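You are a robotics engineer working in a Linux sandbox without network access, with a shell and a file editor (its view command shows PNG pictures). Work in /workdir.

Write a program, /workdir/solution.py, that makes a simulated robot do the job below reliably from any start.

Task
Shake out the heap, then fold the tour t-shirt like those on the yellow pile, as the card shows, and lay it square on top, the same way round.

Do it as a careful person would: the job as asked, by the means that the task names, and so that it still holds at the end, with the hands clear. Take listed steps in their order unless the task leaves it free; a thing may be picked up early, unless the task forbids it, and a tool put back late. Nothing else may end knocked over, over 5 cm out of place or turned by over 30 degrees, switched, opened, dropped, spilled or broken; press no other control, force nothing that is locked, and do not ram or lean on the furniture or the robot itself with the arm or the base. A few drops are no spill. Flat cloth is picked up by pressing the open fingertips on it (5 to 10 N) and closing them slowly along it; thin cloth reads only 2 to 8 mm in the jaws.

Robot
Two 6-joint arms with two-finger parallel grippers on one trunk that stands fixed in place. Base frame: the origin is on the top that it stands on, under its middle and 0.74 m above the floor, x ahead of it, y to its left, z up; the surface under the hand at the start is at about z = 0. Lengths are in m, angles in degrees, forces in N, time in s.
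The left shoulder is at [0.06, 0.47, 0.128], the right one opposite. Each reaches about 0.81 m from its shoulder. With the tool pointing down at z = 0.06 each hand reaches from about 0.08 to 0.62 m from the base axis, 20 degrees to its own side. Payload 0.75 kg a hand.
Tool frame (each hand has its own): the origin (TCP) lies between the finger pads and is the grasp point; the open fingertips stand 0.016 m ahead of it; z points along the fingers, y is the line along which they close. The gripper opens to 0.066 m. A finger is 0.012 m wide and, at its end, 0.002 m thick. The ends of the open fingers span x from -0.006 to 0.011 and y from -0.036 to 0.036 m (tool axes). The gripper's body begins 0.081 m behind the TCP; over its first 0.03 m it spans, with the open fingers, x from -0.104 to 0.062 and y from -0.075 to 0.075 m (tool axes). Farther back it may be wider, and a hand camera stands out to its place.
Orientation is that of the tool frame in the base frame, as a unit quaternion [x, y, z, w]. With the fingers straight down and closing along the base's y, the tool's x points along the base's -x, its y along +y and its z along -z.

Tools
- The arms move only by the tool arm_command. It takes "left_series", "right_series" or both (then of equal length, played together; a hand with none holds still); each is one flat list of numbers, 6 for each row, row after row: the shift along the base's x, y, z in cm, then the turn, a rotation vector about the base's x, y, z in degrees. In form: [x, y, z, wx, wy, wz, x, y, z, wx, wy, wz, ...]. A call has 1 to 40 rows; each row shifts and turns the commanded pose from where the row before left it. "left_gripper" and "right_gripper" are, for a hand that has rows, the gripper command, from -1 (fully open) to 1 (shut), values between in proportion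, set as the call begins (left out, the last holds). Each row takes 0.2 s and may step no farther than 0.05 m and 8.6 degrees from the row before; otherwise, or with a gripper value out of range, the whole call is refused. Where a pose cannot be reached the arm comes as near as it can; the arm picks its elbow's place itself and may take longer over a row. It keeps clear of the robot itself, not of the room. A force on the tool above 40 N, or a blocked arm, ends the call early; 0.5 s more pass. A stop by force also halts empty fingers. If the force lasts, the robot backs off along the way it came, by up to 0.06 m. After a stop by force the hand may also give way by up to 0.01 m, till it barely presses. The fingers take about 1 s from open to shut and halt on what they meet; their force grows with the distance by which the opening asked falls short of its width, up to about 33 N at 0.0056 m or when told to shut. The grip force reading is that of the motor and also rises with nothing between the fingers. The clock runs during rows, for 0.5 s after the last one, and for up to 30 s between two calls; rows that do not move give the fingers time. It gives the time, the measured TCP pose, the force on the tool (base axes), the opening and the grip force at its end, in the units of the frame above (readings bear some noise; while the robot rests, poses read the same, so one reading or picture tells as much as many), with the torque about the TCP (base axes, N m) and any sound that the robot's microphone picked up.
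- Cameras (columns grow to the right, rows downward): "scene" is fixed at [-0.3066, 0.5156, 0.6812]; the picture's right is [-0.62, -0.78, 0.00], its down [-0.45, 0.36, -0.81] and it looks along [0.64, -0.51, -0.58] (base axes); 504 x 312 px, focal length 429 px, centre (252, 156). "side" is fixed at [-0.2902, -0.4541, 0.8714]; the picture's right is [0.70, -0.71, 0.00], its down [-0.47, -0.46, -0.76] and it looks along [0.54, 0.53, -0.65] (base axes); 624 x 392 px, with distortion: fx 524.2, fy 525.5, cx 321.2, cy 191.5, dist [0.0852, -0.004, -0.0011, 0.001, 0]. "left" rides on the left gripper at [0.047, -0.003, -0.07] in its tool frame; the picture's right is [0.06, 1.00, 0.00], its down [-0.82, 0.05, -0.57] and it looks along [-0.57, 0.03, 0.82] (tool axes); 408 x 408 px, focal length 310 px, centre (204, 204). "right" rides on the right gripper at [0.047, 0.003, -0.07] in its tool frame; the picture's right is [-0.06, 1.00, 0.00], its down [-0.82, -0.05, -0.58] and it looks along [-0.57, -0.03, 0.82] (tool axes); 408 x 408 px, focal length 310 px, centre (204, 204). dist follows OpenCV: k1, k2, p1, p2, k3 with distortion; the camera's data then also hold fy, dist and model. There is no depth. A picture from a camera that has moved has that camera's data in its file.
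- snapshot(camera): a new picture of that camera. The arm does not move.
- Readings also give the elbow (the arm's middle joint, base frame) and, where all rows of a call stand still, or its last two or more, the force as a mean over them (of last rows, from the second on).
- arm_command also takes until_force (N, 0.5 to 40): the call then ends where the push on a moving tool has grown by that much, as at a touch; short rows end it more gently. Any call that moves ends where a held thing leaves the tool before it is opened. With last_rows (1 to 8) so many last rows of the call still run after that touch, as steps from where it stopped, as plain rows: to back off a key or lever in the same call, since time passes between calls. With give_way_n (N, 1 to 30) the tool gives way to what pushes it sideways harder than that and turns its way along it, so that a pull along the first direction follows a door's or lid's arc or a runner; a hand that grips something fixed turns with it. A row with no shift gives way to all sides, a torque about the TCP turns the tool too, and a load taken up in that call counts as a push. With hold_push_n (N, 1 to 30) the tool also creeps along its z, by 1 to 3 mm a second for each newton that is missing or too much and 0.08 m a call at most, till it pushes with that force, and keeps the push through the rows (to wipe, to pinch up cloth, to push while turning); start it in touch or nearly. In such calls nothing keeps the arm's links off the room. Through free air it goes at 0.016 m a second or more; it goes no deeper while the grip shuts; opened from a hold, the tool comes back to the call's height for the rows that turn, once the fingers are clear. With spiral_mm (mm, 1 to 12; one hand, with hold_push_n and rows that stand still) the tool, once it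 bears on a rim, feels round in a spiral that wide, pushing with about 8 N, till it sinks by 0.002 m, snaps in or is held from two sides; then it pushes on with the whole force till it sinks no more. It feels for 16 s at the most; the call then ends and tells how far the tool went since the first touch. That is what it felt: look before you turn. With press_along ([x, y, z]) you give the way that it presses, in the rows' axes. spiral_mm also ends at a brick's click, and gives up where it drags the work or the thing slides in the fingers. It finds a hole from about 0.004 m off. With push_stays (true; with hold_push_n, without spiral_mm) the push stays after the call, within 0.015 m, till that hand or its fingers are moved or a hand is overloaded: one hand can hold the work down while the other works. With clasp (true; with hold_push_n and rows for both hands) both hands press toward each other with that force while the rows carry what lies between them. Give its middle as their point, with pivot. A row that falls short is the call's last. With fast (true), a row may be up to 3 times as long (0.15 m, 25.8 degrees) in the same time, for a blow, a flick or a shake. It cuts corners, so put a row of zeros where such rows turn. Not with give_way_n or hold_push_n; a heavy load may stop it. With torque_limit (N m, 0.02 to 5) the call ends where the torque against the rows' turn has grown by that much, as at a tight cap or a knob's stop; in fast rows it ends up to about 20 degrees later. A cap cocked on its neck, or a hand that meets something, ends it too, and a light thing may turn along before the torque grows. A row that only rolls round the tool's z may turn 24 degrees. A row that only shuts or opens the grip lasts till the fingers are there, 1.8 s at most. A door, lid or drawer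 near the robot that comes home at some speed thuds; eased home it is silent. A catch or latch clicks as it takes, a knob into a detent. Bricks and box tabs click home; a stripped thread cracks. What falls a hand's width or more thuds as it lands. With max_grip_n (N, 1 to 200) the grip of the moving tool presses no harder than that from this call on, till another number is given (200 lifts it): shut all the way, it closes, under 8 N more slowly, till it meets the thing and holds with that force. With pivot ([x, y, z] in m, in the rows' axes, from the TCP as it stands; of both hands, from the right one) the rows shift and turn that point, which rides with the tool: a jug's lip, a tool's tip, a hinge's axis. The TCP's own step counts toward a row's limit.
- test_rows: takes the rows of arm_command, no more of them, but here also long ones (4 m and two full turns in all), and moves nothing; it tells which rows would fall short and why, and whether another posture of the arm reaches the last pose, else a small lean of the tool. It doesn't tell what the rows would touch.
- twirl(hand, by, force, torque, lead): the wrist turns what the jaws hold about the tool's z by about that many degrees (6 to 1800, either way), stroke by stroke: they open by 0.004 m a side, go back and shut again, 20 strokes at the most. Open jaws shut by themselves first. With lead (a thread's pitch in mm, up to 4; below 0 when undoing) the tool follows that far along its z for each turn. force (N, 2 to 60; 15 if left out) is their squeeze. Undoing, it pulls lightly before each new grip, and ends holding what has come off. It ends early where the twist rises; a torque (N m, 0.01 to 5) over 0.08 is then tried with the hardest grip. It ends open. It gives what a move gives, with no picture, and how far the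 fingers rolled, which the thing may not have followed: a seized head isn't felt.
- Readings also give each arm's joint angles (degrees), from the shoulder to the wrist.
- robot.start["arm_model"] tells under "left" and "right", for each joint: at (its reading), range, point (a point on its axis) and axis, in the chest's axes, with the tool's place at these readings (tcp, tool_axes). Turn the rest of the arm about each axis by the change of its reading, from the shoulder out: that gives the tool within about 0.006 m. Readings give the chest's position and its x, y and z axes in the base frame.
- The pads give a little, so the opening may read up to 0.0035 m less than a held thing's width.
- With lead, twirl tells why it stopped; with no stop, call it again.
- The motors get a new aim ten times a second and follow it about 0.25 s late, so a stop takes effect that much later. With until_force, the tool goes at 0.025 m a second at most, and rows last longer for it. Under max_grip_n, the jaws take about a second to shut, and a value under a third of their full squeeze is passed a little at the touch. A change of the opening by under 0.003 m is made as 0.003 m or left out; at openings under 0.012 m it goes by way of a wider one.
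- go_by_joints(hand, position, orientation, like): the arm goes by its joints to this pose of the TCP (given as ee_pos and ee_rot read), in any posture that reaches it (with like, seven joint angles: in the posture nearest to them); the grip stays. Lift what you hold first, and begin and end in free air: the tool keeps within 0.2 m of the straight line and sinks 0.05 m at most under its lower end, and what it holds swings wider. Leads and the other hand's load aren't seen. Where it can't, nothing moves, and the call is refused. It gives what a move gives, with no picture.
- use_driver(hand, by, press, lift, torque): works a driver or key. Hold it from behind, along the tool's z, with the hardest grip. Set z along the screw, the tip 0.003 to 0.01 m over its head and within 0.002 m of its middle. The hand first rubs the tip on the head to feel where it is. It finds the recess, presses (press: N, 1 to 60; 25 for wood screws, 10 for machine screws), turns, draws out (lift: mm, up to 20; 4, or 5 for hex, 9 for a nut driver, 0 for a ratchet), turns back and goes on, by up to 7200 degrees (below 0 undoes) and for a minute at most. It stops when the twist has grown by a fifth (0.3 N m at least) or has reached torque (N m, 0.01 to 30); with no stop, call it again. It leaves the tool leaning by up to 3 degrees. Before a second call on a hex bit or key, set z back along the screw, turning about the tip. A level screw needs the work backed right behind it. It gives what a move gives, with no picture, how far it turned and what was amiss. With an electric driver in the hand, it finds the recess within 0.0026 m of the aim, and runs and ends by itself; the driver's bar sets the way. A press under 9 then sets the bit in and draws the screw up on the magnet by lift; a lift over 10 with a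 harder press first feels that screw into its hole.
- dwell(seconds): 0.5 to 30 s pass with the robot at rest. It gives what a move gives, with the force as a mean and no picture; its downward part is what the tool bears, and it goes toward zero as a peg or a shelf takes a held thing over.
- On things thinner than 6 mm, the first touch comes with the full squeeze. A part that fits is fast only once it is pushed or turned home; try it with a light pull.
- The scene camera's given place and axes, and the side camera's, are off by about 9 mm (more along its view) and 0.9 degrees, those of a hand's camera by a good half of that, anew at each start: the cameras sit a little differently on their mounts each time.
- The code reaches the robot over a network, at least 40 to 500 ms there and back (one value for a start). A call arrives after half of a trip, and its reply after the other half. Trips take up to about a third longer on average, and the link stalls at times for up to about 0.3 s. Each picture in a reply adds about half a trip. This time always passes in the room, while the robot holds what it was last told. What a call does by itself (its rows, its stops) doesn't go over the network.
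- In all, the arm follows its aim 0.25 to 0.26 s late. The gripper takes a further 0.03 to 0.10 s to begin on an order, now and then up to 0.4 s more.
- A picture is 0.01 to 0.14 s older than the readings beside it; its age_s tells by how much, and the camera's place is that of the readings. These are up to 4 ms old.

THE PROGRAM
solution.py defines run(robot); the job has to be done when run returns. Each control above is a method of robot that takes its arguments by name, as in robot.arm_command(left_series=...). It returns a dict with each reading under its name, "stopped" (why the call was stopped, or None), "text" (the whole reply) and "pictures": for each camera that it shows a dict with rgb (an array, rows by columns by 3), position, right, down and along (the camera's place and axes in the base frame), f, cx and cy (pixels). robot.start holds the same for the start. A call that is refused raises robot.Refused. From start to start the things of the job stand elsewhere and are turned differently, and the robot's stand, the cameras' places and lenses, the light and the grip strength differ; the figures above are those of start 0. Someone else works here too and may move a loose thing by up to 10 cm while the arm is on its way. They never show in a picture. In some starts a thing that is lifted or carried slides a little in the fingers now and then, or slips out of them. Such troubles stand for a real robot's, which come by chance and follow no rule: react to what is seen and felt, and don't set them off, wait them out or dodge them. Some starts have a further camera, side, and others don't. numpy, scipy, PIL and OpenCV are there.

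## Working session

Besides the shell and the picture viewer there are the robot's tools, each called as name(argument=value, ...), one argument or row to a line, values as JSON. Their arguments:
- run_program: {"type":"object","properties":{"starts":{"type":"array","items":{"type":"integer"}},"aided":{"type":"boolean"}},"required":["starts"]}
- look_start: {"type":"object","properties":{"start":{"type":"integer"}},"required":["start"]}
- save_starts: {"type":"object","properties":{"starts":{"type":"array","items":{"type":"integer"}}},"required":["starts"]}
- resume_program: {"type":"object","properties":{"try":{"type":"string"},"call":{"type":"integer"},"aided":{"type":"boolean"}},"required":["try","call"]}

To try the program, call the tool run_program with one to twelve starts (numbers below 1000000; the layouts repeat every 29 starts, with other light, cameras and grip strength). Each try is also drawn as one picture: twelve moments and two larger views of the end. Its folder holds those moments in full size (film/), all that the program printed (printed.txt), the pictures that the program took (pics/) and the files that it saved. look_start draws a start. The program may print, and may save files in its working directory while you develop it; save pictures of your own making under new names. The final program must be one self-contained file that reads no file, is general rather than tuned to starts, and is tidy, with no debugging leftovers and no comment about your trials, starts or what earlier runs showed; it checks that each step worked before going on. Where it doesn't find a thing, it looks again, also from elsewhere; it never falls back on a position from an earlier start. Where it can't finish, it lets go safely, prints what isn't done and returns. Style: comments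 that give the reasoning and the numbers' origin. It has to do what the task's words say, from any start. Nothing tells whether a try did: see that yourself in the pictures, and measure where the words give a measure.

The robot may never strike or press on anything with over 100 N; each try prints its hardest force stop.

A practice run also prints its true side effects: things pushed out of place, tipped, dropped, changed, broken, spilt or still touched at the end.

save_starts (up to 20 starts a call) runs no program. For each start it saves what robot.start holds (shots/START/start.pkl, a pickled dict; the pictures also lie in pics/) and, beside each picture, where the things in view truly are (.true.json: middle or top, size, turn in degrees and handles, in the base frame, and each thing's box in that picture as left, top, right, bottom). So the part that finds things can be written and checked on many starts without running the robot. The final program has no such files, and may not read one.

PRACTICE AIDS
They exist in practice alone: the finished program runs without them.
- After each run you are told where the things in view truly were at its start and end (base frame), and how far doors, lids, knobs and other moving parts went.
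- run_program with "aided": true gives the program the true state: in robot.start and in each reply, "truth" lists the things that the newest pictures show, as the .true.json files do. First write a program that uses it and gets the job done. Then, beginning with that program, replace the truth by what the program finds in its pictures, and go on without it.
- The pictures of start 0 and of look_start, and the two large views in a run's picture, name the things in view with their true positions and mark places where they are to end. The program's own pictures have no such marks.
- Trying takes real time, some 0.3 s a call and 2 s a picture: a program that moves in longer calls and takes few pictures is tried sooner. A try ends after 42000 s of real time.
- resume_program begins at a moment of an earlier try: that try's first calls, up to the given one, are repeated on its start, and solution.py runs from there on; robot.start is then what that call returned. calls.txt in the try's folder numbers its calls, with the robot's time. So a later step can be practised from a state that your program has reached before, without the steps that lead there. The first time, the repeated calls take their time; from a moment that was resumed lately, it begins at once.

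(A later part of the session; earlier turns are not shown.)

```bash
cd /workdir; cat src/40_see.py src/50_table.py src/60_hands.py src/70_job.py
```

```text
# ------------------------------------------------------------------ seeing

GRID = map_xy(np.indices(MAP_SHAPE)[::-1].transpose(1, 2, 0))     # table coordinates of all map cells
NORMAL_WEIGHT = 0.015     # when outlines are compared, 10 degrees between them count as 2.6 mm


def yellowness(rgb):
    """Log of green over blue, which shade leaves alone: grey 0, wood near 0.4, the shirts over 0.7."""
    soft = blur(rgb, 0.7) + 6
    return np.log(soft[..., 1] / soft[..., 2])


def polygon(corners):
    mask = np.zeros(MAP_SHAPE, np.uint8)
    cv2.fillPoly(mask, [np.round(map_cell(corners) * 16).astype(np.int32)], 1, shift=4)
    return mask > 0


def patches(mask):
    """The connected parts of a mask with their holes filled, largest first."""
    outlines = cv2.findContours(mask.astype(np.uint8), cv2.RETR_EXTERNAL, cv2.CHAIN_APPROX_NONE)[0]
    return [cv2.drawContours(np.zeros(mask.shape, np.uint8), [c], 0, 1, -1) > 0
            for c in sorted(outlines, key=cv2.contourArea, reverse=True)[:6] if cv2.contourArea(c) > 12]


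def area(mask):
    return mask.sum() * CELL**2


def distance_to(mask):
    return cv2.distanceTransform((~mask).astype(np.uint8), cv2.DIST_L2, 5) * CELL


def sample(image, xy):
    """A map's values at table points."""
    cells = np.clip(np.round(map_cell(xy)).astype(int), 0, np.subtract(MAP_SHAPE[::-1], 1))
    return image[cells[..., 1], cells[..., 0]]


class Eyes:
    """Takes pictures and tells cloth from wood in them."""

    def __init__(self, arms):
        self.arms = arms
        self.fixed = [n for n in arms.robot.start["pictures"] if n not in HANDS]
        self.wood = {}

    def snap(self, *names):
        shots = [Picture(n, self.arms.robot.snapshot(camera=n)["pictures"][n]) for n in names]
        return [self.arms.calibration.correct(p) for p in shots]

    def learn_wood(self, pictures):
        """Each camera has its own colour cast: take the commonest tint within the arms' reach."""
        near = length(GRID - (0.3, 0.0)) < 0.33
        for name in {p.name for p in pictures}:
            tints = np.concatenate([p.on_map(yellowness(p.rgb))[near] for p in pictures if p.name == name])
            counts, edges = np.histogram(tints, np.arange(0.24, 0.6, 0.02))
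            self.wood[name] = edges[counts.argmax()] + 0.01

    def excess(self, picture):
        return yellowness(picture.rgb) - self.wood[picture.name]

    def top(self, pictures, z=0.003):
        return Top([(p, self.excess(p)) for p in pictures], z)

    def prints(self, picture, z):
        """Pixels of the round prints in a picture: holes in the yellow that are 8 cm across."""
        outlines, nesting = cv2.findContours((self.excess(picture) > 0.1).astype(np.uint8),
                                             cv2.RETR_CCOMP, cv2.CHAIN_APPROX_NONE)
        found = []
        for k, outline in enumerate(outlines):
            if nesting[0, k, 3] >= 0 and len(outline) > 30:
                rim = picture.on_plane(outline[:, 0], UP * z)[:, :2].astype(np.float32)
                centre, radius = cv2.minEnclosingCircle(rim)
                if 0.03 < radius < 0.055 and cv2.contourArea(rim) > 0.65 * np.pi * radius**2:
                    moments = cv2.moments(rim)
                    found.append(picture.project(at((moments["m10"], moments["m01"]), 0) / moments["m00"] + UP * z))
        return found


class Top:
    """The table from above, put together from pictures as if all in them lay at the height z."""

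    def __init__(self, views, z):
        total, tint = np.full(MAP_SHAPE, 1e-6, np.float32), np.zeros(MAP_SHAPE, np.float32)
        self.rgb = np.zeros(MAP_SHAPE + (3,), np.float32)
        self.bare = np.zeros(MAP_SHAPE, bool)
        for picture, excess in views:
            # Robot, card and print are greyer than wood; their blurred rims would pass for wood.
            clear = picture.on_map(shrink(excess > -0.11, 3).astype(np.float32), z) > 0.99
            here = picture.on_map(excess, z)
            self.bare |= clear & (here < 0.1)
            # The steepest view counts by far the most, as it shifts raised cloth the least.
            weight = clear * np.exp(-5 * length(GRID - picture.pos[:2]) / picture.pos[2]).astype(np.float32)
            total += weight
            tint += weight * here
            self.rgb += weight[..., None] * picture.on_map(picture.rgb, z)
        self.seen = total > 2e-6
        self.rgb /= total[..., None]
        self.bare = grow(shrink(self.bare, 1), 1)
        self.yellow = (tint / total > 0.19) & ~self.bare     # halfway between wood and cloth


class Patch:
    """A piece of cloth seen from above: its mask, and its outline with the outward normals."""

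    def __init__(self, mask, top):
        self.mask, self.top = mask, top
        found = cv2.findContours(mask.astype(np.uint8), cv2.RETR_EXTERNAL, cv2.CHAIN_APPROX_NONE)[0]
        cells = max(found, key=len)[:, 0]
        self.outline = map_xy(cells)
        normals = unit(sample(np.dstack(np.gradient(blur(mask, 2))), self.outline))
        # Where something hides the cloth, the mask's outline is not the cloth's edge.
        true = sample(grow(top.bare, 3), self.outline)
        self.edge, self.normals = (self.outline + normals * CELL / 2)[true], normals[true]
        self.points = GRID[mask]
        self.centre = self.points.mean(axis=0)
        self.search = cKDTree(np.c_[self.edge, NORMAL_WEIGHT * self.normals])

    def tip_toward(self, direction, near=None, within=np.inf):
        """The point that sticks out farthest in a direction, of those near a place."""
        points = self.outline if near is None else self.outline[length(self.outline - near) < within]
        return points[np.argmax(points @ direction)] if len(points) else None

    def farthest_from(self, xy):
        return self.outline[np.argmax(length(self.outline - xy))]

    def outward_at(self, tip):
        """The heading in which a corner points."""
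        near = length(self.points - tip)
        return heading(tip - self.points[near < near.min() + 0.05].mean(axis=0))


class Lie:
    """How a flat thing lies: its origin and the heading of its v axis; u runs to the right of v."""

    def __init__(self, origin, way):
        self.origin, self.way = np.asarray(origin, float), way
        self.axes = rz(way - 90)[:2, :2]

    def place(self, uv):
        return self.origin + np.asarray(uv) @ self.axes.T

    def local(self, xy):
        return (np.asarray(xy) - self.origin) @ self.axes


class Shape:
    """A symmetric outline, given by the corners of its right half from the bottom up."""
    SPACING = 0.005

    def __init__(self, half):
        self.corners = np.vstack([half, np.array(half)[::-1] * (-1, 1)])
        points, normals, telling = [], [], []
        for a, b in zip(self.corners, np.roll(self.corners, -1, axis=0)):
            n = max(round(length(b - a) / self.SPACING), 1)
            points += [a + (b - a) * (k + 0.5) / n for k in range(n)]
            normals += [unit((b - a)[::-1] * (1, -1))] * n
            telling += [min(np.sqrt(20 / n), 1)] * n      # any fold could pass for a long straight side
        self.points, self.normals, self.telling = np.array(points), np.array(normals), np.array(telling)

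    def misses(self, lie, patch):
        """For each point of the shape, how far the nearest edge point is, and which it is."""
        return patch.search.query(np.c_[lie.place(self.points), NORMAL_WEIGHT * self.normals @ lie.axes.T])

    def matched(self, lie, patch, weights=1.0):
        """The length of outline that the patch's edge follows."""
        return (weights * np.exp(-(self.misses(lie, patch)[0] / 0.008)**2)).sum() * self.SPACING

    def likeness(self, lie, patch):
        """What speaks for a lie, less what speaks against it: a part folded over stays inside the outline."""
        outside = patch.mask & ~grow(polygon(lie.place(self.corners)), 6)
        return self.matched(lie, patch, self.telling) - 8 * area(outside)

    def refined(self, lie, patch, tolerances=(0.02, 0.014, 0.01, 0.01, 0.008, 0.008)):
        """The lie, moved step by step onto the parts of the edge that are near."""
        for tolerance in tolerances:
            miss, nearest = self.misses(lie, patch)
            weight = np.exp(-(miss / tolerance)**2)
            slopes = np.c_[self.normals, (self.points[:, ::-1] * (-1, 1) * self.normals).sum(axis=1)]
            off = ((lie.local(patch.edge[nearest]) - self.points) * self.normals).sum(axis=1)
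            step = np.linalg.solve(slopes.T * weight @ slopes + np.diag([1, 1, 0.02]), slopes.T * weight @ off)
            lie = Lie(lie.place(step[:2]), lie.way + np.degrees(step[2]))
        return lie

    def fitted(self, patch, ways):
        """The lie, of about these headings, that matches most of the edge.

        Each edge point votes for where the shape's middle would be if it were
        a point of the shape with the same normal.
        """
        middle, found = self.points.mean(axis=0), []
        points, normals = patch.edge[::3], patch.normals[::3]
        bins = np.arange(-0.24, 0.241, 0.008)
        for way in ways:
            axes = Lie((0, 0), way).axes
            i, j = np.nonzero(normals @ axes @ self.normals.T > 0.97)
            votes = points[i] - (self.points[j] - middle) @ axes.T - patch.centre
            counts = blur(np.histogram2d(*votes.T, bins=(bins, bins), weights=self.telling[j])[0], 0.7)
            peak = bins[list(np.unravel_index(counts.argmax(), counts.shape))] + 0.004
            found.append((counts.max(), Lie(patch.centre + peak - axes @ middle, way)))
        best = [self.refined(lie, patch) for _, lie in sorted(found, key=lambda f: -f[0])[:30]]
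        return max(best, key=lambda lie: self.likeness(lie, patch))
# ---------------------------------------------------------- shirt and table

# The flat shirt in metres, as measured from above: u across from the middle, v up from the hem.
HEM, SLEEVE = np.array([0.168, 0.0]), np.array([0.271, 0.365])
SHIRT_LENGTH = 0.472
SHIRT = Shape([HEM, (0.168, 0.285), (0.218, 0.272), SLEEVE, (0.165, 0.437), (0.063, SHIRT_LENGTH), (0.025, 0.459)])
PRINT = np.array([0.0, 0.318])


class Pile:
    """The folded shirts: how the top one lies (v toward its collar), its size and its height."""

    def __init__(self, eyes, pictures):
        self.label = self.find_label(eyes, pictures)
        self.height = self.label[2]
        top = eyes.top(pictures, self.height)
        patch = Patch(next(m for m in patches(top.yellow) if sample(m, self.label)), top)
        centre, sides, angle = cv2.minAreaRect(patch.outline.astype(np.float32))
        # The print sits toward the fold, away from the collar.
        quarter = max(range(4), key=lambda k: toward(angle + 90 * k) @ (centre - self.label[:2]))
        self.length, self.width = sides[quarter % 2], sides[1 - quarter % 2]
        if not 0.8 * SHIRT_LENGTH < 2 * self.length < 1.2 * SHIRT_LENGTH:
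            raise Trouble("the pile is not seen whole")
        # The corners are rounded, so the sides lie some 3 mm inside the rectangle round them.
        u, v = self.width / 2 - 0.004, self.length / 2 - 0.003
        self.lie = Shape([(u, -v), (u, v)]).refined(Lie(centre, angle + 90 * quarter), patch)

    @staticmethod
    def find_label(eyes, pictures):
        """The point, 1.5 to 12 cm above the table, at which most sight lines to a print meet."""
        lines = [(p.pos, unit(p.rays(pixel))) for p in pictures for pixel in eyes.prints(p, 0.04)]
        origins, rays = np.reshape(lines, (-1, 2, 3)).transpose(1, 0, 2)
        across = np.eye(3) - rays[:, :, None] * rays[:, None]

        def meeting(used):
            return np.linalg.solve(across[used].sum(axis=0), np.einsum("kij,kj->i", across[used], origins[used]))

        points = [meeting([i, j]) for i in range(len(rays)) for j in range(i) if rays[i] @ rays[j] < 0.98]
        groups = [length(np.einsum("kij,kj->ki", across, p - origins)) < 0.005 for p in points if 0.015 < p[2] < 0.12]
        if max(map(sum, groups), default=0) < 2:
            raise Trouble("the pile is not found")
        return meeting(max(groups, key=sum))

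    def mask(self, margin):
        return polygon(self.lie.place(np.array([[1, 1], [1, -1], [-1, -1], [-1, 1]])
                                      * (self.width / 2 + margin, self.length / 2 + margin)))


class Table:
    """Where the table is free, and the place on it at which the shirt can lie flat."""

    def __init__(self, pile, top):
        self.pile = pile
        free = top.seen.copy()
        for mask in patches(top.yellow):
            free |= mask
        free = shrink(grow(free, 6), 4) & ~pile.mask(0.006)
        self.space = distance_to(~free) - distance_to(free)
        # What hides the wood beyond the work area is the card, which leans back by 20 degrees.
        card = ~free & ~pile.mask(0.02) & (GRID[..., 0] > 0.4) & (abs(GRID[..., 1]) < 0.4)
        foot = GRID[::4, ::4][card[::4, ::4]]
        self.room = Room([at(p + (0.34 * z, 0), z) for z in np.arange(0, 0.28, 0.018) for p in foot]
                         + [at(p, pile.height) for p in GRID[::4, ::4][pile.mask(0)[::4, ::4]]])
        self.layout = self.find_layout()

    def find_layout(self):
        """The hem goes toward the right arm, which has to reach its corners, the sleeves to the left arm."""
        origins = np.mgrid[0.16:0.36:0.005, -0.12:0.1:0.005].reshape(2, -1).T
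        found = []
        for way in range(74, 107, 4):
            points = origins[:, None] + Lie((0, 0), way).place(SHIRT.points[::2])
            spare = sample(self.space, points).min(axis=1)
            worth = np.minimum(spare, 0.025) + 0.2 * np.minimum(spare, 0.05) - 0.1 * origins[:, 1] - abs(way - 92) / 3000
            found.append((worth.max(), Lie(origins[worth.argmax()], way)))
        return max(found, key=lambda f: f[0])[1]
# ---------------------------------------------------------------- pinching

PRESS = 0.003       # aiming this far under the table makes the soft joints press with 5 to 10 N
RELEASE = 0.03      # wider open, low fingers would drag the cloth apart


class Spot:
    """Where to pinch, along which heading (give or take the slack) and from which opening."""

    def __init__(self, xy, closing, opening, slack):
        self.xy, self.closing, self.opening, self.slack = np.asarray(xy, float), closing, opening, slack
        self.unroll = 0.0      # by how much the wrist will have to roll back afterwards

    def choices(self, room, hand):
        """Poses for the pinch with their cost, best first.

        Both fingertips have to bear, so the tool may lean about its closing line only.
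        """
        found = []
        for off in range(-self.slack, self.slack + 1, 15):
            for flip in (0, 180):
                upright = rz(self.closing + off + flip - 90) @ DOWN
                for lean in range(-36, 37, 6):
                    pose = touching(hand, self.xy, turn(upright[:, 1] * lean) @ upright, self.opening)
                    if abs(pose[5]) < 166 and beyond(hand, pose) == 0 and room.gap({hand: pose}) > room.MARGIN:
                        later = abs(pose[5] - self.unroll)
                        winding = 0.05 * (abs(pose[5]) + later) + max(later - 160, 0)
                        found.append((abs(off) + 0.7 * abs(lean) + winding, pose))
        return sorted(found, key=lambda f: f[0])


def bound_for(spots, ends):
    """Tell the spots of both hands where they will be carried to."""
    turned = wrap(heading(ends["left"] - ends["right"]) - heading(spots["left"].xy - spots["right"].xy))
    for hand, spot in spots.items():
        spot.unroll = turned - bearing(hand, ends[hand]) + bearing(hand, spot.xy)
    return spots


def pinch_poses(room, spots):
    """The best poses for one hand's spot or both hands' spots, or None if there are none."""
    options = [[(cost, h, pose, room.balls(h, pose)) for cost, pose in s.choices(room, h)] for h, s in spots.items()]
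    for choice in sorted(itertools.product(*options), key=lambda c: sum(option[0] for option in c)):
        if room.between(*(option[3] for option in choice)) > room.MARGIN:
            return {hand: pose for _, hand, pose, _ in choice}
    return None


class Hands:
    """Pinching cloth, carrying it and letting it go."""

    def __init__(self, arms):
        self.arms = arms
        self.pinched, self.held = {}, {}      # the poses and the fingertips' places at the last pinch

    def pinch(self, spots, z=0.0):
        """Press the open fingertips on the cloth and shut them; a hand with no spot keeps out of the way."""
        arms = self.arms
        poses = pinch_poses(arms.room, spots)
        if poses is None:
            raise Trouble("the cloth is out of reach")
        poses = raised(poses, z)
        idle = {h: PARK[h] for h in HANDS if h not in spots and not arms.holds(h)}
        move = arms.move().to({**idle, **raised(poses, 0.09)}).to(raised(poses, 0.012), rows=2)
        stopped = move.to(raised(poses, -PRESS), rows=1).wait(ROW).run({h: s.opening for h, s in spots.items()})
        if stopped:
            raise Trouble("a hand met something on its way to the cloth")
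        arms.move().wait(ROW).run({h: 0 for h in spots})
        self.pinched = dict(arms.pose)
        self.held = {h: (p[:3] + TIP * axes_of(h, p)[:, 2])[:2] for h, p in self.pinched.items()}
        self.check(*spots)

    def check(self, *hands):
        if self.arms.reply["stopped"] or not all(map(self.arms.holds, hands)):
            raise Trouble("the cloth is not held" if not self.arms.reply["stopped"] else self.arms.reply["stopped"])

    def carrying(self, hand, xy, z, turned=0.0, lean=(0.0, 0.0)):
        """The pose with the fingertips at xy and z, turned by so much since the pinch.

        lean is the way in which the fingers point, seen from above, times their angle from upright.
        """
        first = self.pinched[hand]
        roll = np.clip(first[5] + bearing(hand, xy) - bearing(hand, first) - turned, -165, 165)
        pose = eased(hand, place(at(xy, z + TIP), *(lean @ rz(bearing(hand, xy))[:2, :2]), roll))
        pose[:3] += TIP * (-UP - axes_of(hand, pose)[:, 2])
        return pose

    def pair(self, centre, way, span, z, tilt=0.0, lean=(0.0, 0.0)):
        """Poses for both hands, the left one lying toward way from the right one and higher by tilt."""
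        turned = wrap(way - heading(self.held["left"] - self.held["right"]))
        return {h: self.carrying(h, centre + k * span * toward(way), z + k * tilt, turned, lean)
                for h, k in zip(HANDS, (0.5, -0.5))}

    def let_go(self, hands=HANDS):
        """Open a little, let the cloth sink out of the jaws and draw the fingers back off it."""
        arms = self.arms
        low = [h for h in hands if arms.pose[h][2] < 0.14 or arms.opening[h] == 0]
        if low:
            move = arms.move().wait(ROW)
            move.to({h: arms.pose[h][:3] - 0.05 * axes_of(h, arms.pose[h])[:, 2] for h in low}, rows=2)
            move.by(UP * 0.07, low, rows=1).run({h: max(arms.opening[h], RELEASE) for h in low})
# --------------------------------------------------------------------- job

# Poses from which the two hand cameras together see all of the table between pile, card and edge.
LOOK = {"left": place((0.37, 0.31, 0.49), 38, -9, -162), "right": place((0.18, -0.04, 0.48), 48, 24, 148)}
PARK = {"left": place((0.35, 0.42, 0.3), roll=-90), "right": place((0.28, -0.33, 0.3), roll=90)}
# Views of the table with much lean and roll between them, which the calibration needs.
SURVEY = {"left": [place((0.3, 0.3, 0.25), -20), place((0.33, 0.1, 0.22), -10), place((0.33, 0.1, 0.22), roll=-80),
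                   place((0.2, 0.2, 0.42), 30, 0, -165), place((0.45, 0.44, 0.42), 35, 0, -165), LOOK["left"]],
          "right": [place((0.3, -0.35, 0.25), -20), place((0.3, -0.2, 0.22), -10), place((0.3, -0.2, 0.22), roll=80),
                    place((0.33, -0.17, 0.42), 30, 0, 165), place((0.1, -0.22, 0.42), 30, 0, 165), LOOK["right"]]}


class Job:
    def __init__(self, robot):
        self.arms = Arms(robot)
        self.eyes, self.hands = Eyes(self.arms), Hands(self.arms)
        self.table = None

    def survey(self):
        """Calibrate, and find the pile, the card, the free table and the heap."""
        pictures = []
        for poses in zip(*SURVEY.values()):
            self.arms.move().to(dict(zip(HANDS, poses))).run()
            pictures += self.eyes.snap(*HANDS)
        fixed = self.eyes.snap(*self.eyes.fixed)
        self.fit = self.arms.calibration.fit(pictures + fixed)
        self.arms.update_poses()
        self.eyes.learn_wood(pictures + fixed)
        top = self.eyes.top(pictures)
        # The pile covers more of the table than the heap does, and shows its print.
        places = [GRID[mask].mean(axis=0) for mask in patches(top.yellow) if area(mask) > 0.015]
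        self.table = Table(self.find_pile(places), top)
        self.arms.room = self.table.room
        return self.shirt_in(pictures)

    def find_pile(self, places):
        """Look at each place from two sides, and from two more if need be."""
        for xy in places:
            pictures = []
            for shift in ((0.08, 0.02), (-0.06, 0.0), (0.02, 0.08), (0.06, -0.06)):
                self.arms.move().to({"right": viewing("right", at(xy + shift, 0.38), at(xy, 0.04), 160)}).run()
                pictures += self.eyes.snap("right")
                try:
                    return Pile(self.eyes, pictures)
                except Trouble:
                    continue
        raise Trouble("the pile is not found")

    def shirt_in(self, pictures):
        top = self.eyes.top(pictures)
        found = patches(top.yellow & ~self.table.pile.mask(0.015))
        if not found:
            raise Trouble("the shirt is not in sight")
        return Patch(found[0], top)

    def look(self, hands=HANDS):
        """Let go with these hands and look at the shirt from above."""
        self.hands.let_go(hands)
        self.arms.move().to({h: LOOK[h] for h in hands}).run({h: FULL_OPENING for h in hands})
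        return self.shirt_in(self.eyes.snap(*hands, *([] if len(hands) == 2 else self.eyes.fixed)))
```

```bash
cd /workdir; cat src/72_spread.py src/74_fold.py dev/goB.py dev/build.py dev/lib.py dev/logged.py dev/tryB.py
```

```text
# --------------------------------------------------------------- spreading

CORNER_INSET, CORNER_OPENING = 0.018, 0.045     # the fingertips land just beside a square corner's edges
# Of each side of the shirt, the right hand takes the hem corner and the left hand the sleeve tip.
CORNER = {"right": HEM, "left": SLEEVE}
OUTWARD = {"right": toward(-45), "left": toward(13)}
# Laying down by two hands, row by row: the share of the way that is made, and the height as a share
# of the hanging length. The hands swing back, come down while the cloth's lower end is still swinging
# out behind them, and then draw the rest forward over it.
LAYING = np.array([[0.0, 1.15], [-0.015, 0.96], [-0.03, 0.77], [0.09, 0.65], [0.23, 0.53], [0.36, 0.42], [0.5, 0.31],
                   [0.65, 0.23], [0.82, 0.17], [0.98, 0.12], [1.0, 0.11], [1.0, 0.03]])
KEEP, SIDE_PULL = True, 0.002
LAY_FIRST, LAY_TILT, LAY_LEAN, LAY_BACK = (0.05, 0.13, 102), 0.05, 10, 4


def corner_spot(patch, tip, slack=45):
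    outward = patch.outward_at(tip)
    return Spot(tip - CORNER_INSET * toward(outward), outward + 90, CORNER_OPENING, slack)


class Spread:
    """What is seen of the shirt: how its flat part lies, and how well its corners show."""

    def __init__(self, patch):
        self.patch = patch
        self.lie = SHIRT.fitted(patch, range(0, 360, 4))
        self.misses = SHIRT.misses(self.lie, patch)[0]
        self.matched, self.likeness = SHIRT.matched(self.lie, patch), SHIRT.likeness(self.lie, patch)
        self.recognised = self.likeness + 2.5 * area(patch.mask) > 0.47
        self.face_up = (~patch.top.yellow & patch.mask & (length(GRID - self.lie.place(PRINT)) < 0.07)).sum() * CELL**2 > 0.002
        self.tips, self.showing = {}, {}
        for key in itertools.product(HANDS, (1, -1)):
            self.tips[key], self.showing[key] = self.corner(*key)

    def corner(self, hand, side):
        """The tip that stands for a corner, and from 0 to 1 how near and how pointed it is."""
        due = self.lie.place(CORNER[hand] * (side, 1))
        tip = self.patch.tip_toward(self.lie.axes @ (OUTWARD[hand] * (side, 1)), due, 0.09)
        if tip is None:
            return due, 0.0
        angle = 6 * sample(self.patch.mask, tip + 0.035 * np.array([toward(a) for a in range(0, 360, 6)])).sum()
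        return tip, np.exp(-(length(tip - due) / 0.06)**2) * np.clip((190 - angle) / 90, 0, 1)


class Spreader:
    """Gets the shirt from a heap to lying flat and face down."""

    def __init__(self, job):
        self.job, self.arms, self.hands, self.table = job, job.arms, job.hands, job.table
        self.laid = []      # where the hands were when they last laid the shirt down
        self.progress = []      # how much of the outline matched, step by step, since the last fresh start

    def free_x(self, y, gap):
        """How far ahead a thing may be at y if it is to keep this gap from the card."""
        xs = np.arange(0.36, 0.62, 0.005)
        blocked = sample(self.table.space, np.c_[xs, np.full(len(xs), y)]) < 0
        return (xs[blocked.argmax()] if blocked.any() else xs[-1]) - gap

    def trail(self, far, goals=None):
        """Hang the shirt from the left hand, shake it and lay it down in a long trail toward +y."""
        first = np.array([min(0.33, self.free_x(0, 0.16)), -0.06])
        way = np.array([first[0] + 0.03, far]) - first
        roll = np.clip(self.arms.pose["left"][5], -120, 0)
        move = self.arms.move().by(UP * 0.07, ["left"], CALM)
        move.to({"left": place(at(first, 0.57), 40, 0, roll), "right": PARK["right"]})
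        for _ in range(2):
            move.by(-UP * 0.13, ["left"], rows=1).by(UP * 0.13, ["left"], rows=1)
        move.wait(2 * ROW).to({"left": place(at(first + 0.15 * way, 0.42), 30, 0, roll)})
        move.to({"left": place(at(first + 0.5 * way, 0.2), 0, 0, roll)})
        move.to({"left": at(first + 0.87 * way, 0.07), **(goals or {})}).to({"left": at(first + way, 0.035)}, CALM).run()
        self.hands.check("left")
        self.laid = [self.arms.pose["left"][:2]]

    def shake_out(self, heap, height):
        self.hands.pinch({"left": Spot(heap.centre, 0, FULL_OPENING, 90)}, height)
        self.trail(0.44)

    def hang(self, span, depth):
        """Hang the shirt, depth long, from both hands and shake it."""
        hands = self.hands
        high, line = np.array([0.32, 0.15]), hands.held["left"] - hands.held["right"]
        move = self.arms.move().by(UP * 0.07, speed=CALM)
        move.to(hands.pair((high + hands.held["right"] + line / 2) / 2, 88 + wrap(heading(line) - 88) / 3,
                           min(span, length(line)), 0.6 * depth))
        move.to(hands.pair(high, 88, span, 1.14 * depth))
        for _ in range(2):
            move.by(-UP * 0.1, rows=1).by(UP * 0.1, rows=1)
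        move.wait(3 * ROW).run()
        hands.check(*HANDS)

    def lay(self, span, depth, first, last):
        """Lay the hanging shirt down; first and last are the middle between the hands and their line's heading."""
        move = self.arms.move()
        for k, (made, height) in enumerate(LAYING):
            x, y, way = np.add(first, np.subtract(last, first) * (made, made, min(made * (2.5 - 1.5 * made), 1)))
            move.to(self.hands.pair(np.array([x, y]), way, span, height * depth, LAY_TILT * (1 - made) * height,
                                    np.array([-LAY_LEAN * made, 0])), rows=1 if k else LAY_BACK)
        move.run()
        self.hands.check(*HANDS)
        self.laid = [self.arms.pose[h][:2] for h in HANDS]

    def stretch(self, spot):
        """From one corner to the farthest one, and lay the shirt down stretched between them."""
        hands = self.hands
        hands.pinch({"left": spot})
        self.trail(0.55, {"right": viewing("right", np.array([0.32, -0.14, 0.28]), np.array([0.33, 0.03, 0]), -35)})
        cone = self.job.shirt_in(self.job.eyes.snap("right"))
        hands.pinch({"right": corner_spot(cone, cone.farthest_from(self.arms.pose["left"][:2]), 60)})
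        span = min(length(hands.held["left"] - hands.held["right"]) + 0.015, length(SLEEVE + HEM * (1, -1)) - 0.03)
        last = np.array([min(0.42, self.free_x(-0.05, 0.085)), -0.05]) + span / 2 * toward(82)
        self.hang(span, 0.35)
        self.lay(span, 0.35, (0.16, 0.14, 78), (*last, 82))
        self.progress = []
        if KEEP:
            self.take_other_sleeve()

    def take_other_sleeve(self):
        """If the right hand has a hem corner, it keeps it, and the left takes the sleeve of that side."""
        seen = Spread(self.job.look(["left"]))
        for side in (1, -1):
            spots, ends = self.side_spots(seen, side)
            near = length(seen.lie.place(HEM * (side, 1)) - self.arms.pose["right"][:2]) < 0.09
            if seen.recognised and near and seen.showing["left", side] > 0.2 and spots["left"].choices(self.arms.room, "left"):
                self.progress.append(seen.matched)
                self.hands.pinch({"left": spots["left"]})
                return self.lay_by_side(ends)

    def side_spots(self, seen, side):
        """Spots at the hem corner and sleeve tip of one side, and where they are to end."""
        ends = {h: self.table.layout.place(CORNER[h] - CORNER_INSET * OUTWARD[h]) for h in HANDS}
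        return bound_for({h: corner_spot(seen.patch, seen.tips[h, side]) for h in HANDS}, ends), ends

    def lay_by_side(self, ends):
        line, held = ends["left"] - ends["right"], self.hands.held
        span = min(length(held["left"] - held["right"]) + SIDE_PULL, length(line) + SIDE_PULL - 0.006)
        self.hang(span, SLEEVE[0] + HEM[0])
        self.lay(span, SLEEVE[0] + HEM[0], LAY_FIRST, (*(ends["right"] + line / 2), heading(line)))

    def step(self, seen):
        """One step toward flat: by a side if one shows, else from a sleeve, else from any tip."""
        room, patch = self.arms.room, seen.patch
        gains = [seen.matched - m for m in self.progress]
        self.progress.append(seen.matched)
        if seen.recognised and not (len(gains) > 2 and gains[-3] < 0.1):
            # Laid down by its near side the shirt turns over, by its far side it doesn't.
            stuck = gains and gains[-1] < 0.1
            wanted = np.sign(seen.lie.axes[0, 0]) * (-1 if seen.face_up or stuck else 1)
            worth = {s: seen.showing["right", s] * np.sqrt(seen.showing["left", s]) for s in (1, -1)}
            for side in sorted(worth, key=lambda s: -worth[s] * (1.4 if s == wanted else 1)):
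                spots, ends = self.side_spots(seen, side)
                # A fold along the hem stays if it is pinched; only a hem corner in its place will do.
                if worth[side] > (0.45 if gains else 0.1) and pinch_poses(room, spots):
                    self.hands.pinch(spots)
                    return self.lay_by_side(ends)
        if seen.recognised:
            for side in sorted((1, -1), key=lambda s: -seen.showing["left", s]):
                spot = corner_spot(patch, seen.tips["left", side], 90)
                if seen.showing["left", side] > 0.3 and spot.choices(room, "left"):
                    return self.stretch(spot)
        # What hung lowest when the shirt was last held is a corner.
        held = np.linspace(self.laid[0], self.laid[-1], 20) if self.laid else [patch.centre]
        tips = patch.edge[np.argsort(-cKDTree(held).query(patch.edge)[0])]
        for tip in tips[::10]:
            spot = corner_spot(patch, tip, 90)
            if spot.choices(room, "left"):
                return self.stretch(spot)
        raise Trouble("the shirt is out of reach")
# ----------------------------------------------------------------- folding

TAPER = 0.010       # like the shirts on the pile, each side is folded in this much more at the hem
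SIDE_LOOP = {"right": 0.018, "left": 0.034}   # cloth that a fold's rounding takes up
HEM_SHORT = 0.022   # the hem is to end this far below the collar, so that it can't show
COLLAR_Y = 0.15     # the right hand can pinch the bundle up to here
FOLD_LEAN, HEM_LEAN, STACK_LEAN = 30, 20, 45
HEM_PINCH, BUNDLE_PINCH = "edge", "edge"
SIDE_GRIP, HEM_GRIP, BUNDLE_GRIP = 0.03, 0.032, 0.05
SIDE_EDGE = {"right": np.array([0, 0.015]), "left": np.array([-0.007, -0.013])}
SIDE_WAY = {"right": 0, "left": -10}


def edge_spot(point, outward, grip, slack=15):
    """A pinch across an edge: one fingertip 6 mm outside it, the other by grip inside."""
    return Spot(point - toward(outward) * (grip - 0.006) / 2, outward, grip + 0.006, slack)


class Folder:
    """Folds the flat shirt as the card shows."""

    def __init__(self, job):
        self.job, self.arms, self.hands, self.table = job, job.arms, job.hands, job.table
        self.half = self.table.pile.width / 2
        self.strip = Shape([(self.half - TAPER, 0), (self.half, 0.455), (0.063, SHIRT_LENGTH), (0.025, 0.459)])

    def half_at(self, v):
        return self.half - TAPER * (1 - v / SHIRT_LENGTH)

    def fold_side(self, lie, patch, side):
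        """Take hem corner and sleeve tip, and carry them in an arc to their mirror images in the fold."""
        spots, ends = {}, {}
        for hand in HANDS:
            tip = patch.tip_toward(lie.axes @ (OUTWARD[hand] * (side, 1)), lie.place(CORNER[hand] * (side, 1)), 0.1)
            if tip is None:
                raise Trouble("a corner of the shirt does not show")
            edge = tip + lie.axes @ (SIDE_EDGE[hand] * (side, 1))
            outward = lie.axes @ (toward(SIDE_WAY[hand]) * (side, 1))
            spots[hand] = edge_spot(edge, heading(outward), SIDE_GRIP, 90)
            u, v = lie.local(edge - SIDE_GRIP * outward)
            ends[hand] = lie.place((side * (2 * self.half_at(v) + SIDE_LOOP[hand]) - u, v))
        self.hands.pinch(spots)
        move = self.arms.move()
        for angle in np.linspace(0, np.pi, 9)[1:]:
            made, goals = (1 - np.cos(angle)) / 2, {}
            for hand, spot in spots.items():
                way = ends[hand] - spot.xy
                z = (0.36 * length(way) + 0.008) * np.sin(angle) + 0.012 * angle / np.pi
                goals[hand] = self.hands.carrying(hand, spot.xy + made * way, z, lean=-unit(way) * FOLD_LEAN * made)
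            move.to(goals, rows=1)
        move.run()
        self.hands.check(*HANDS)

    def end_spots(self, lie, v, outward, kind, grip, left_side):
        """Spots near both corners of an end of the strip, and the points that the fingertips will hold."""
        spots, held = {}, {}
        for hand, side in zip(HANDS, (left_side, -left_side)):
            half = self.half_at(v) if outward < 0 else self.half
            if kind == "edge":
                spots[hand] = edge_spot(lie.place((side * (half - 0.024), v)), lie.way + 90 - 90 * outward, grip, 30)
                held[hand] = np.array([side * (half - 0.024), v - outward * grip])
            elif kind == "side":
                spots[hand] = edge_spot(lie.place((side * half, v - outward * 0.6 * grip)), lie.way - 90 * side, 0.036, 30)
                held[hand] = np.array([side * (half - 0.036), v - outward * 0.6 * grip])
            else:
                held[hand] = np.array([side * (half - 0.4 * grip), v - outward * 0.5 * grip])
                spots[hand] = Spot(lie.place(held[hand]), heading(lie.axes @ (side, -outward)), 1.3 * grip, 30)
        return spots, held

    def fold_hem(self, lie, patch):
        """Draw the strip back by its hem till the right hand can reach the collar, then fold it in half."""
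        hands = self.hands
        u, v = lie.local(patch.points).T
        end = np.mean([v[abs(u - side * 0.065) < 0.02].min() for side in (1, -1)])
        for kind in (HEM_PINCH, "edge", "corner", "side"):
            spots, held = self.end_spots(lie, end, -1, kind, HEM_GRIP, -1)
            if pinch_poses(self.arms.room, spots):
                break
        hands.pinch(spots)
        grip, span, way = held["left"][1], length(held["left"] - held["right"]), lie.way + 90
        # Dragged from 0.2 m up, the strip hangs in a chain line that is 0.11 m shorter on the map than it is long.
        top = SHIRT_LENGTH - (lie.place((0, SHIRT_LENGTH))[1] - COLLAR_Y) / lie.axes[1, 1]
        back, last = top - (SHIRT_LENGTH - grip) + 0.11, top - HEM_SHORT - grip
        fold = top - SHIRT_LENGTH / 2

        def pair(v, z, lean=0.0):
            return hands.pair(lie.place((0, v)), way, span, z, lean=-lean * lie.axes[:, 1])

        move = self.arms.move().to(pair(grip, 0.06), CALM).to(pair(0.3 * back, 0.17), CALM).to(pair(back, 0.2), CALM)
        move.wait(ROW).to(pair(fold, 0.19), CALM)
        for angle in np.linspace(0, np.pi / 2, 8)[1:]:
            move.to(pair(fold + (last - fold) * np.sin(angle)**1.3, 0.018 + 0.172 * np.cos(angle)**1.3,
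                         HEM_LEAN * np.sin(angle)), rows=1)
        move.run()
        hands.check(*HANDS)
        return Lie(lie.place((0, top)), lie.way)

    def bundle_in(self, patch, guess):
        """The bundle's lie, from the middle of its collar edge, and its length."""
        v = guess.local(patch.points)[:, 1]
        top, bottom = np.percentile(v, (99.7, 0.5))
        shape = Shape([(self.half - TAPER / 2, bottom - top), (self.half, -0.017), (0.063, 0), (0.025, -0.013)])
        return shape.fitted(patch, [guess.way + a for a in range(-12, 13, 4)]), top - bottom

    def stack(self, lie, size):
        """Lift the bundle by its collar end, and lay it on the pile fold first, which turns it over."""
        hands, pile = self.hands, self.table.pile
        for kind in (BUNDLE_PINCH, "edge", "corner", "side"):
            spots, held = self.end_spots(lie, -0.004, 1, kind, BUNDLE_GRIP, 1)
            if pinch_poses(self.arms.room, spots):
                break
        hanging, span = size + held["left"][1], length(held["left"] - held["right"])
        first, last = -size / 2 - 0.015, size / 2 + held["left"][1]
        hands.pinch(bound_for(spots, {h: pile.lie.place((-held[h][0], last)) for h in HANDS}))

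        def over_pile(v, z, lean):
            return hands.pair(pile.lie.place((0, v)), pile.lie.way + 90, span, pile.height + z, lean=-lean * pile.lie.axes[:, 1])

        move = self.arms.move()
        for v, z in ((0.0, 0.05), (-0.35, 0.7 * hanging), (-0.7, hanging + 0.09)):
            move.to(hands.pair(lie.place((0, held["left"][1] + v * hanging)), lie.way - 90, span, z), CALM)
        move.to(over_pile(0.08, hanging + 0.06, 0), CALM).run()
        hands.check(*HANDS)
        move = self.arms.move().to(over_pile(first, hanging + 0.03, STACK_LEAN), CALM)
        move.to(over_pile(first, hanging - 0.012, STACK_LEAN), rows=1)
        for made in np.linspace(0, 1, 9)[1:]:
            move.to(over_pile(first + made * (last - first), 0.022 + (hanging - 0.034) * (1 - made)**0.9, STACK_LEAN), rows=1)
        move.run()
        hands.check(*HANDS)
def profile(x):
    x1,y1,th1,z1,k2,z2,T2,k3,z3,T3,T4,tilt,extra,zend,lean,back=x
    W=np.array([[0,z1],[k2,z2],[k3,z3],[1,np.clip(zend,.012,.1)]]); W[:,1]=np.clip(W[:,1],.012,.56)/.439; T=np.r_[0,np.cumsum(np.maximum([T2,T3,T4],.2))]
    return dict(LAYING=np.array([[np.interp(t,T,c) for c in W.T] for t in np.arange(0,T[-1]+.19,.2)]+[[1,.028]]),LAY_FIRST=(x1,y1,th1),LAY_TILT=tilt,LAY_LEAN=lean,LAY_BACK=back)
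PB=dict(LAY_TILT=0,LAY_LEAN=25); PC=profile([.04,.13,104,.53,0,.40,.6,.5,.2,1.2,1.2,.03,-.004,.04,0,5])
NK={'KEEP':False}
LANES={0:{},28:{**PB,**NK,'HEM_PINCH':'side','BUNDLE_PINCH':'side'},21:{**PC,'FOLD_LEAN':45,'HEM_LEAN':45},
 11:{**NK,'HEM_PINCH':'corner','BUNDLE_PINCH':'corner','FOLD_LEAN':15},8:{**PB,'SIDE_GRIP':.02,'HEM_GRIP':.022,'HEM_LEAN':45},18:{**PC,**NK,'BUNDLE_GRIP':.04},
 3:{'SIDE_PULL':.012,'FOLD_LEAN':45,'HEM_LEAN':45,'BUNDLE_PINCH':'side'},1:{**PB,**NK,'SIDE_PULL':.012},2:{**PC,'SIDE_PULL':.012,'SIDE_GRIP':.02,'HEM_GRIP':.022},
 5:{**NK,'FOLD_LEAN':0,'HEM_LEAN':0},6:{**PB,'BUNDLE_GRIP':.058},23:{**PC,**NK,'HEM_PINCH':'side','BUNDLE_PINCH':'side'}}
def watch(J,R):
    """notes and extra pictures"""
    H,A,E=J.hands,J.arms,J.eyes; pinch,let_go,look=H.pinch,H.let_go,J.look
    def pinch2(spots,z=0.):
        R.note('spots',spots={h:vars(s) for h,s in spots.items()},z=z)
        try: pinch(spots,z)
        finally: R.note('pinch',w={h:A.width(h) for h in spots},pose=dict(A.pose))
        if J.stage!='spread': E.snap(*spots,*E.fixed[-1:])
    def let_go2(hs=HANDS):
        if any(A.holds(h) for h in HANDS):
            R.note('release',w={h:A.width(h) for h in HANDS},pose=dict(A.pose)); E.snap(*E.fixed)
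        let_go(hs)
    def look2(hs=HANDS):
        p=look(hs); E.snap(*E.fixed*(len(hs)-1)); R.note('look',J.stage,truth=R.truth.get('tour t-shirt')); return p
    H.pinch,H.let_go,J.look=pinch2,let_go2,look2
def job(R,tmax=200):
    J=Job(R); J.stage='spread'; heap=J.survey(); p=J.table.pile; watch(J,R)
    R.note('cal',fit=J.fit,errors=J.arms.calibration.errors,wood=J.eyes.wood)
    R.note('pile',origin=p.lie.origin,way=p.lie.way,size=(p.width,p.length,p.height),layout=(J.table.layout.origin,J.table.layout.way),truth=dict(R.truth),space=J.table.space.astype(np.float16))
    S,D=Spreader(J),Folder(J)
    for z in(.05,.03,.012):
        try: S.shake_out(heap,z); break
        except Trouble as x: R.note('trouble',text=str(x)); heap=J.look()
    def again(fn):
        for k in range(2):
            try: return fn()
            except Trouble as x:
                if k: raise
                R.note('trouble',text=str(x)); J.look()
    def fold(lie,patch):
        for side in(1,-1):
            J.stage='side%d'%side; again(lambda:D.fold_side(lie,patch,side)); patch=J.look(); lie=(SHIRT if side>0 else D.strip).refined(lie,patch); R.note('lie',lie=(lie.origin,lie.way))
        J.stage='hem'; g=again(lambda:D.fold_hem(lie,patch)); patch=J.look(); lie,size=D.bundle_in(patch,g); R.note('lie',lie=(lie.origin,lie.way),size=size,guess=(g.origin,g.way))
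        J.stage='stack'; again(lambda:D.stack(lie,size)); J.hands.let_go()
        for shift in((.08,.02),(-.06,0)):
            xy=p.lie.origin; J.arms.move().to({'left':PARK['left'],'right':viewing('right',at(xy+shift,.38),at(xy,.04),160)}).run(); J.eyes.snap('right')
        J.eyes.snap(*J.eyes.fixed); R.note('look','end',truth=R.truth.get('tour t-shirt'))
    failed=False
    for k in range(30):
        J.stage='spread'; sp=Spread(J.look()); R.note('spread',matched=sp.matched,likeness=sp.likeness,up=sp.face_up,lie=(sp.lie.origin,sp.lie.way),area=area(sp.patch.mask),showing=sp.showing)
        ok=not failed and not sp.face_up and R.truth['tour t-shirt']['lies_open']>(.94 if R.t<100 else .88 if R.t<140 else .8) and sp.matched>.65 and min(sp.showing.values())>.05 and abs(wrap(sp.lie.way-90))<35
        if R.t>tmax and not ok: return
        try:
            if ok: failed=True; return fold(sp.lie,sp.patch)
            failed=False; S.step(sp)
        except Trouble as x: R.note('trouble',text=str(x))
def run(robot):
    import traceback
    cv2.setNumThreads(1)
    R=Logged(robot); R.until=time.time()+150*60; V=LANES[int(os.getcwd().split('start')[-1].split('_')[0])]; globals().update(V); R.note('variant',V=V)
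    try: job(R)
    except Exception: R.note('error',text=traceback.format_exc())
# usage: build.py runfile  -> solution.py (dev build)
import glob,sys
s=''.join(open(f).read()+'\n\n' for f in sorted(glob.glob('/workdir/src/[1-8]*.py')))
s+=open('/workdir/dev/logged.py').read()+''.join(open('/workdir/dev/'+f).read() for f in sys.argv[1:])
s='import os\nos.environ.setdefault("OPENBLAS_NUM_THREADS","1")\n'+s
open('/workdir/solution.py','w').write(s); compile(s,'s','exec')
import os
os.environ.setdefault('OPENBLAS_NUM_THREADS','1')
import glob,pickle,json,sys,time
for _f in sorted(glob.glob('/workdir/src/[1-8]*.py')): exec(compile(open(_f).read(),_f,'exec'))
np.set_printoptions(precision=3,suppress=True,linewidth=220)
sys.path.insert(0,'/workdir/dev')
from m import mont
exec(open('/workdir/dev/logged.py').read())
import os,pickle,time
class Logged:
    """Wraps the robot: every call goes to log.pkl (a stream of pickles)."""
    def __init__(s,robot,path='log.pkl'):
        s.r=robot; s.start=robot.start; s.Refused=robot.Refused; s.f=open(path,'wb'); s.truth={}; s.t=0; s.until=1e18; s.put('start',{},robot.start)
    def put(s,kind,args,r):
        s.t=r.get('time_s',s.t); r=dict(r)
        for t in r.get('truth') or []:
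            k=t['name']
            if not(k.startswith('folded') and t['centre'][2]<.02): s.truth[k]=t
        r['pictures']={k:{**p,'rgb':cv2.imencode('.jpg',np.ascontiguousarray(p['rgb']),[1,98,cv2.IMWRITE_JPEG_SAMPLING_FACTOR,cv2.IMWRITE_JPEG_SAMPLING_FACTOR_444])[1]} for k,p in (r.get('pictures') or {}).items()}
        pickle.dump((kind,s.t,time.time(),args,r),s.f); s.f.flush()
    def note(s,*a,**k):
        pickle.dump(('note',s.t,time.time(),a,k),s.f); s.f.flush()
    def __getattr__(s,name):
        fn=getattr(s.r,name)
        def call(**k):
            if time.time()>s.until: raise TimeoutError('wall')
            r=fn(**k); s.put(name,k,r); return r
        return call
def read_log(path):
    f=open(path,'rb'); o=[]
    while True:
        try: e=pickle.load(f)
        except Exception: return o
        if e[0]!='note':
            for p in e[4]['pictures'].values(): p['rgb']=cv2.imdecode(p['rgb'],1)
        o.append(e)
# tryB.py gofile "[starts]" : the dev runner on the stand-in
from ex import *
import lib
def one(n):
    exec(open(sys.argv[1]).read(),vars(lib)); F=Fake(n%29,n//29); params(F,np.random.default_rng(n)); R=Logged(F,'/tmp/f%d.pkl'%n); vars(lib).update(lib.LANES.get(n,{}))
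    try: lib.job(R)
    except Exception: R.note('error',text=traceback.format_exc())
    print(n,F.warn,flush=True)
with mp.Pool(2,maxtasksperchild=1) as p: p.map(one,eval(sys.argv[2]),1)
```

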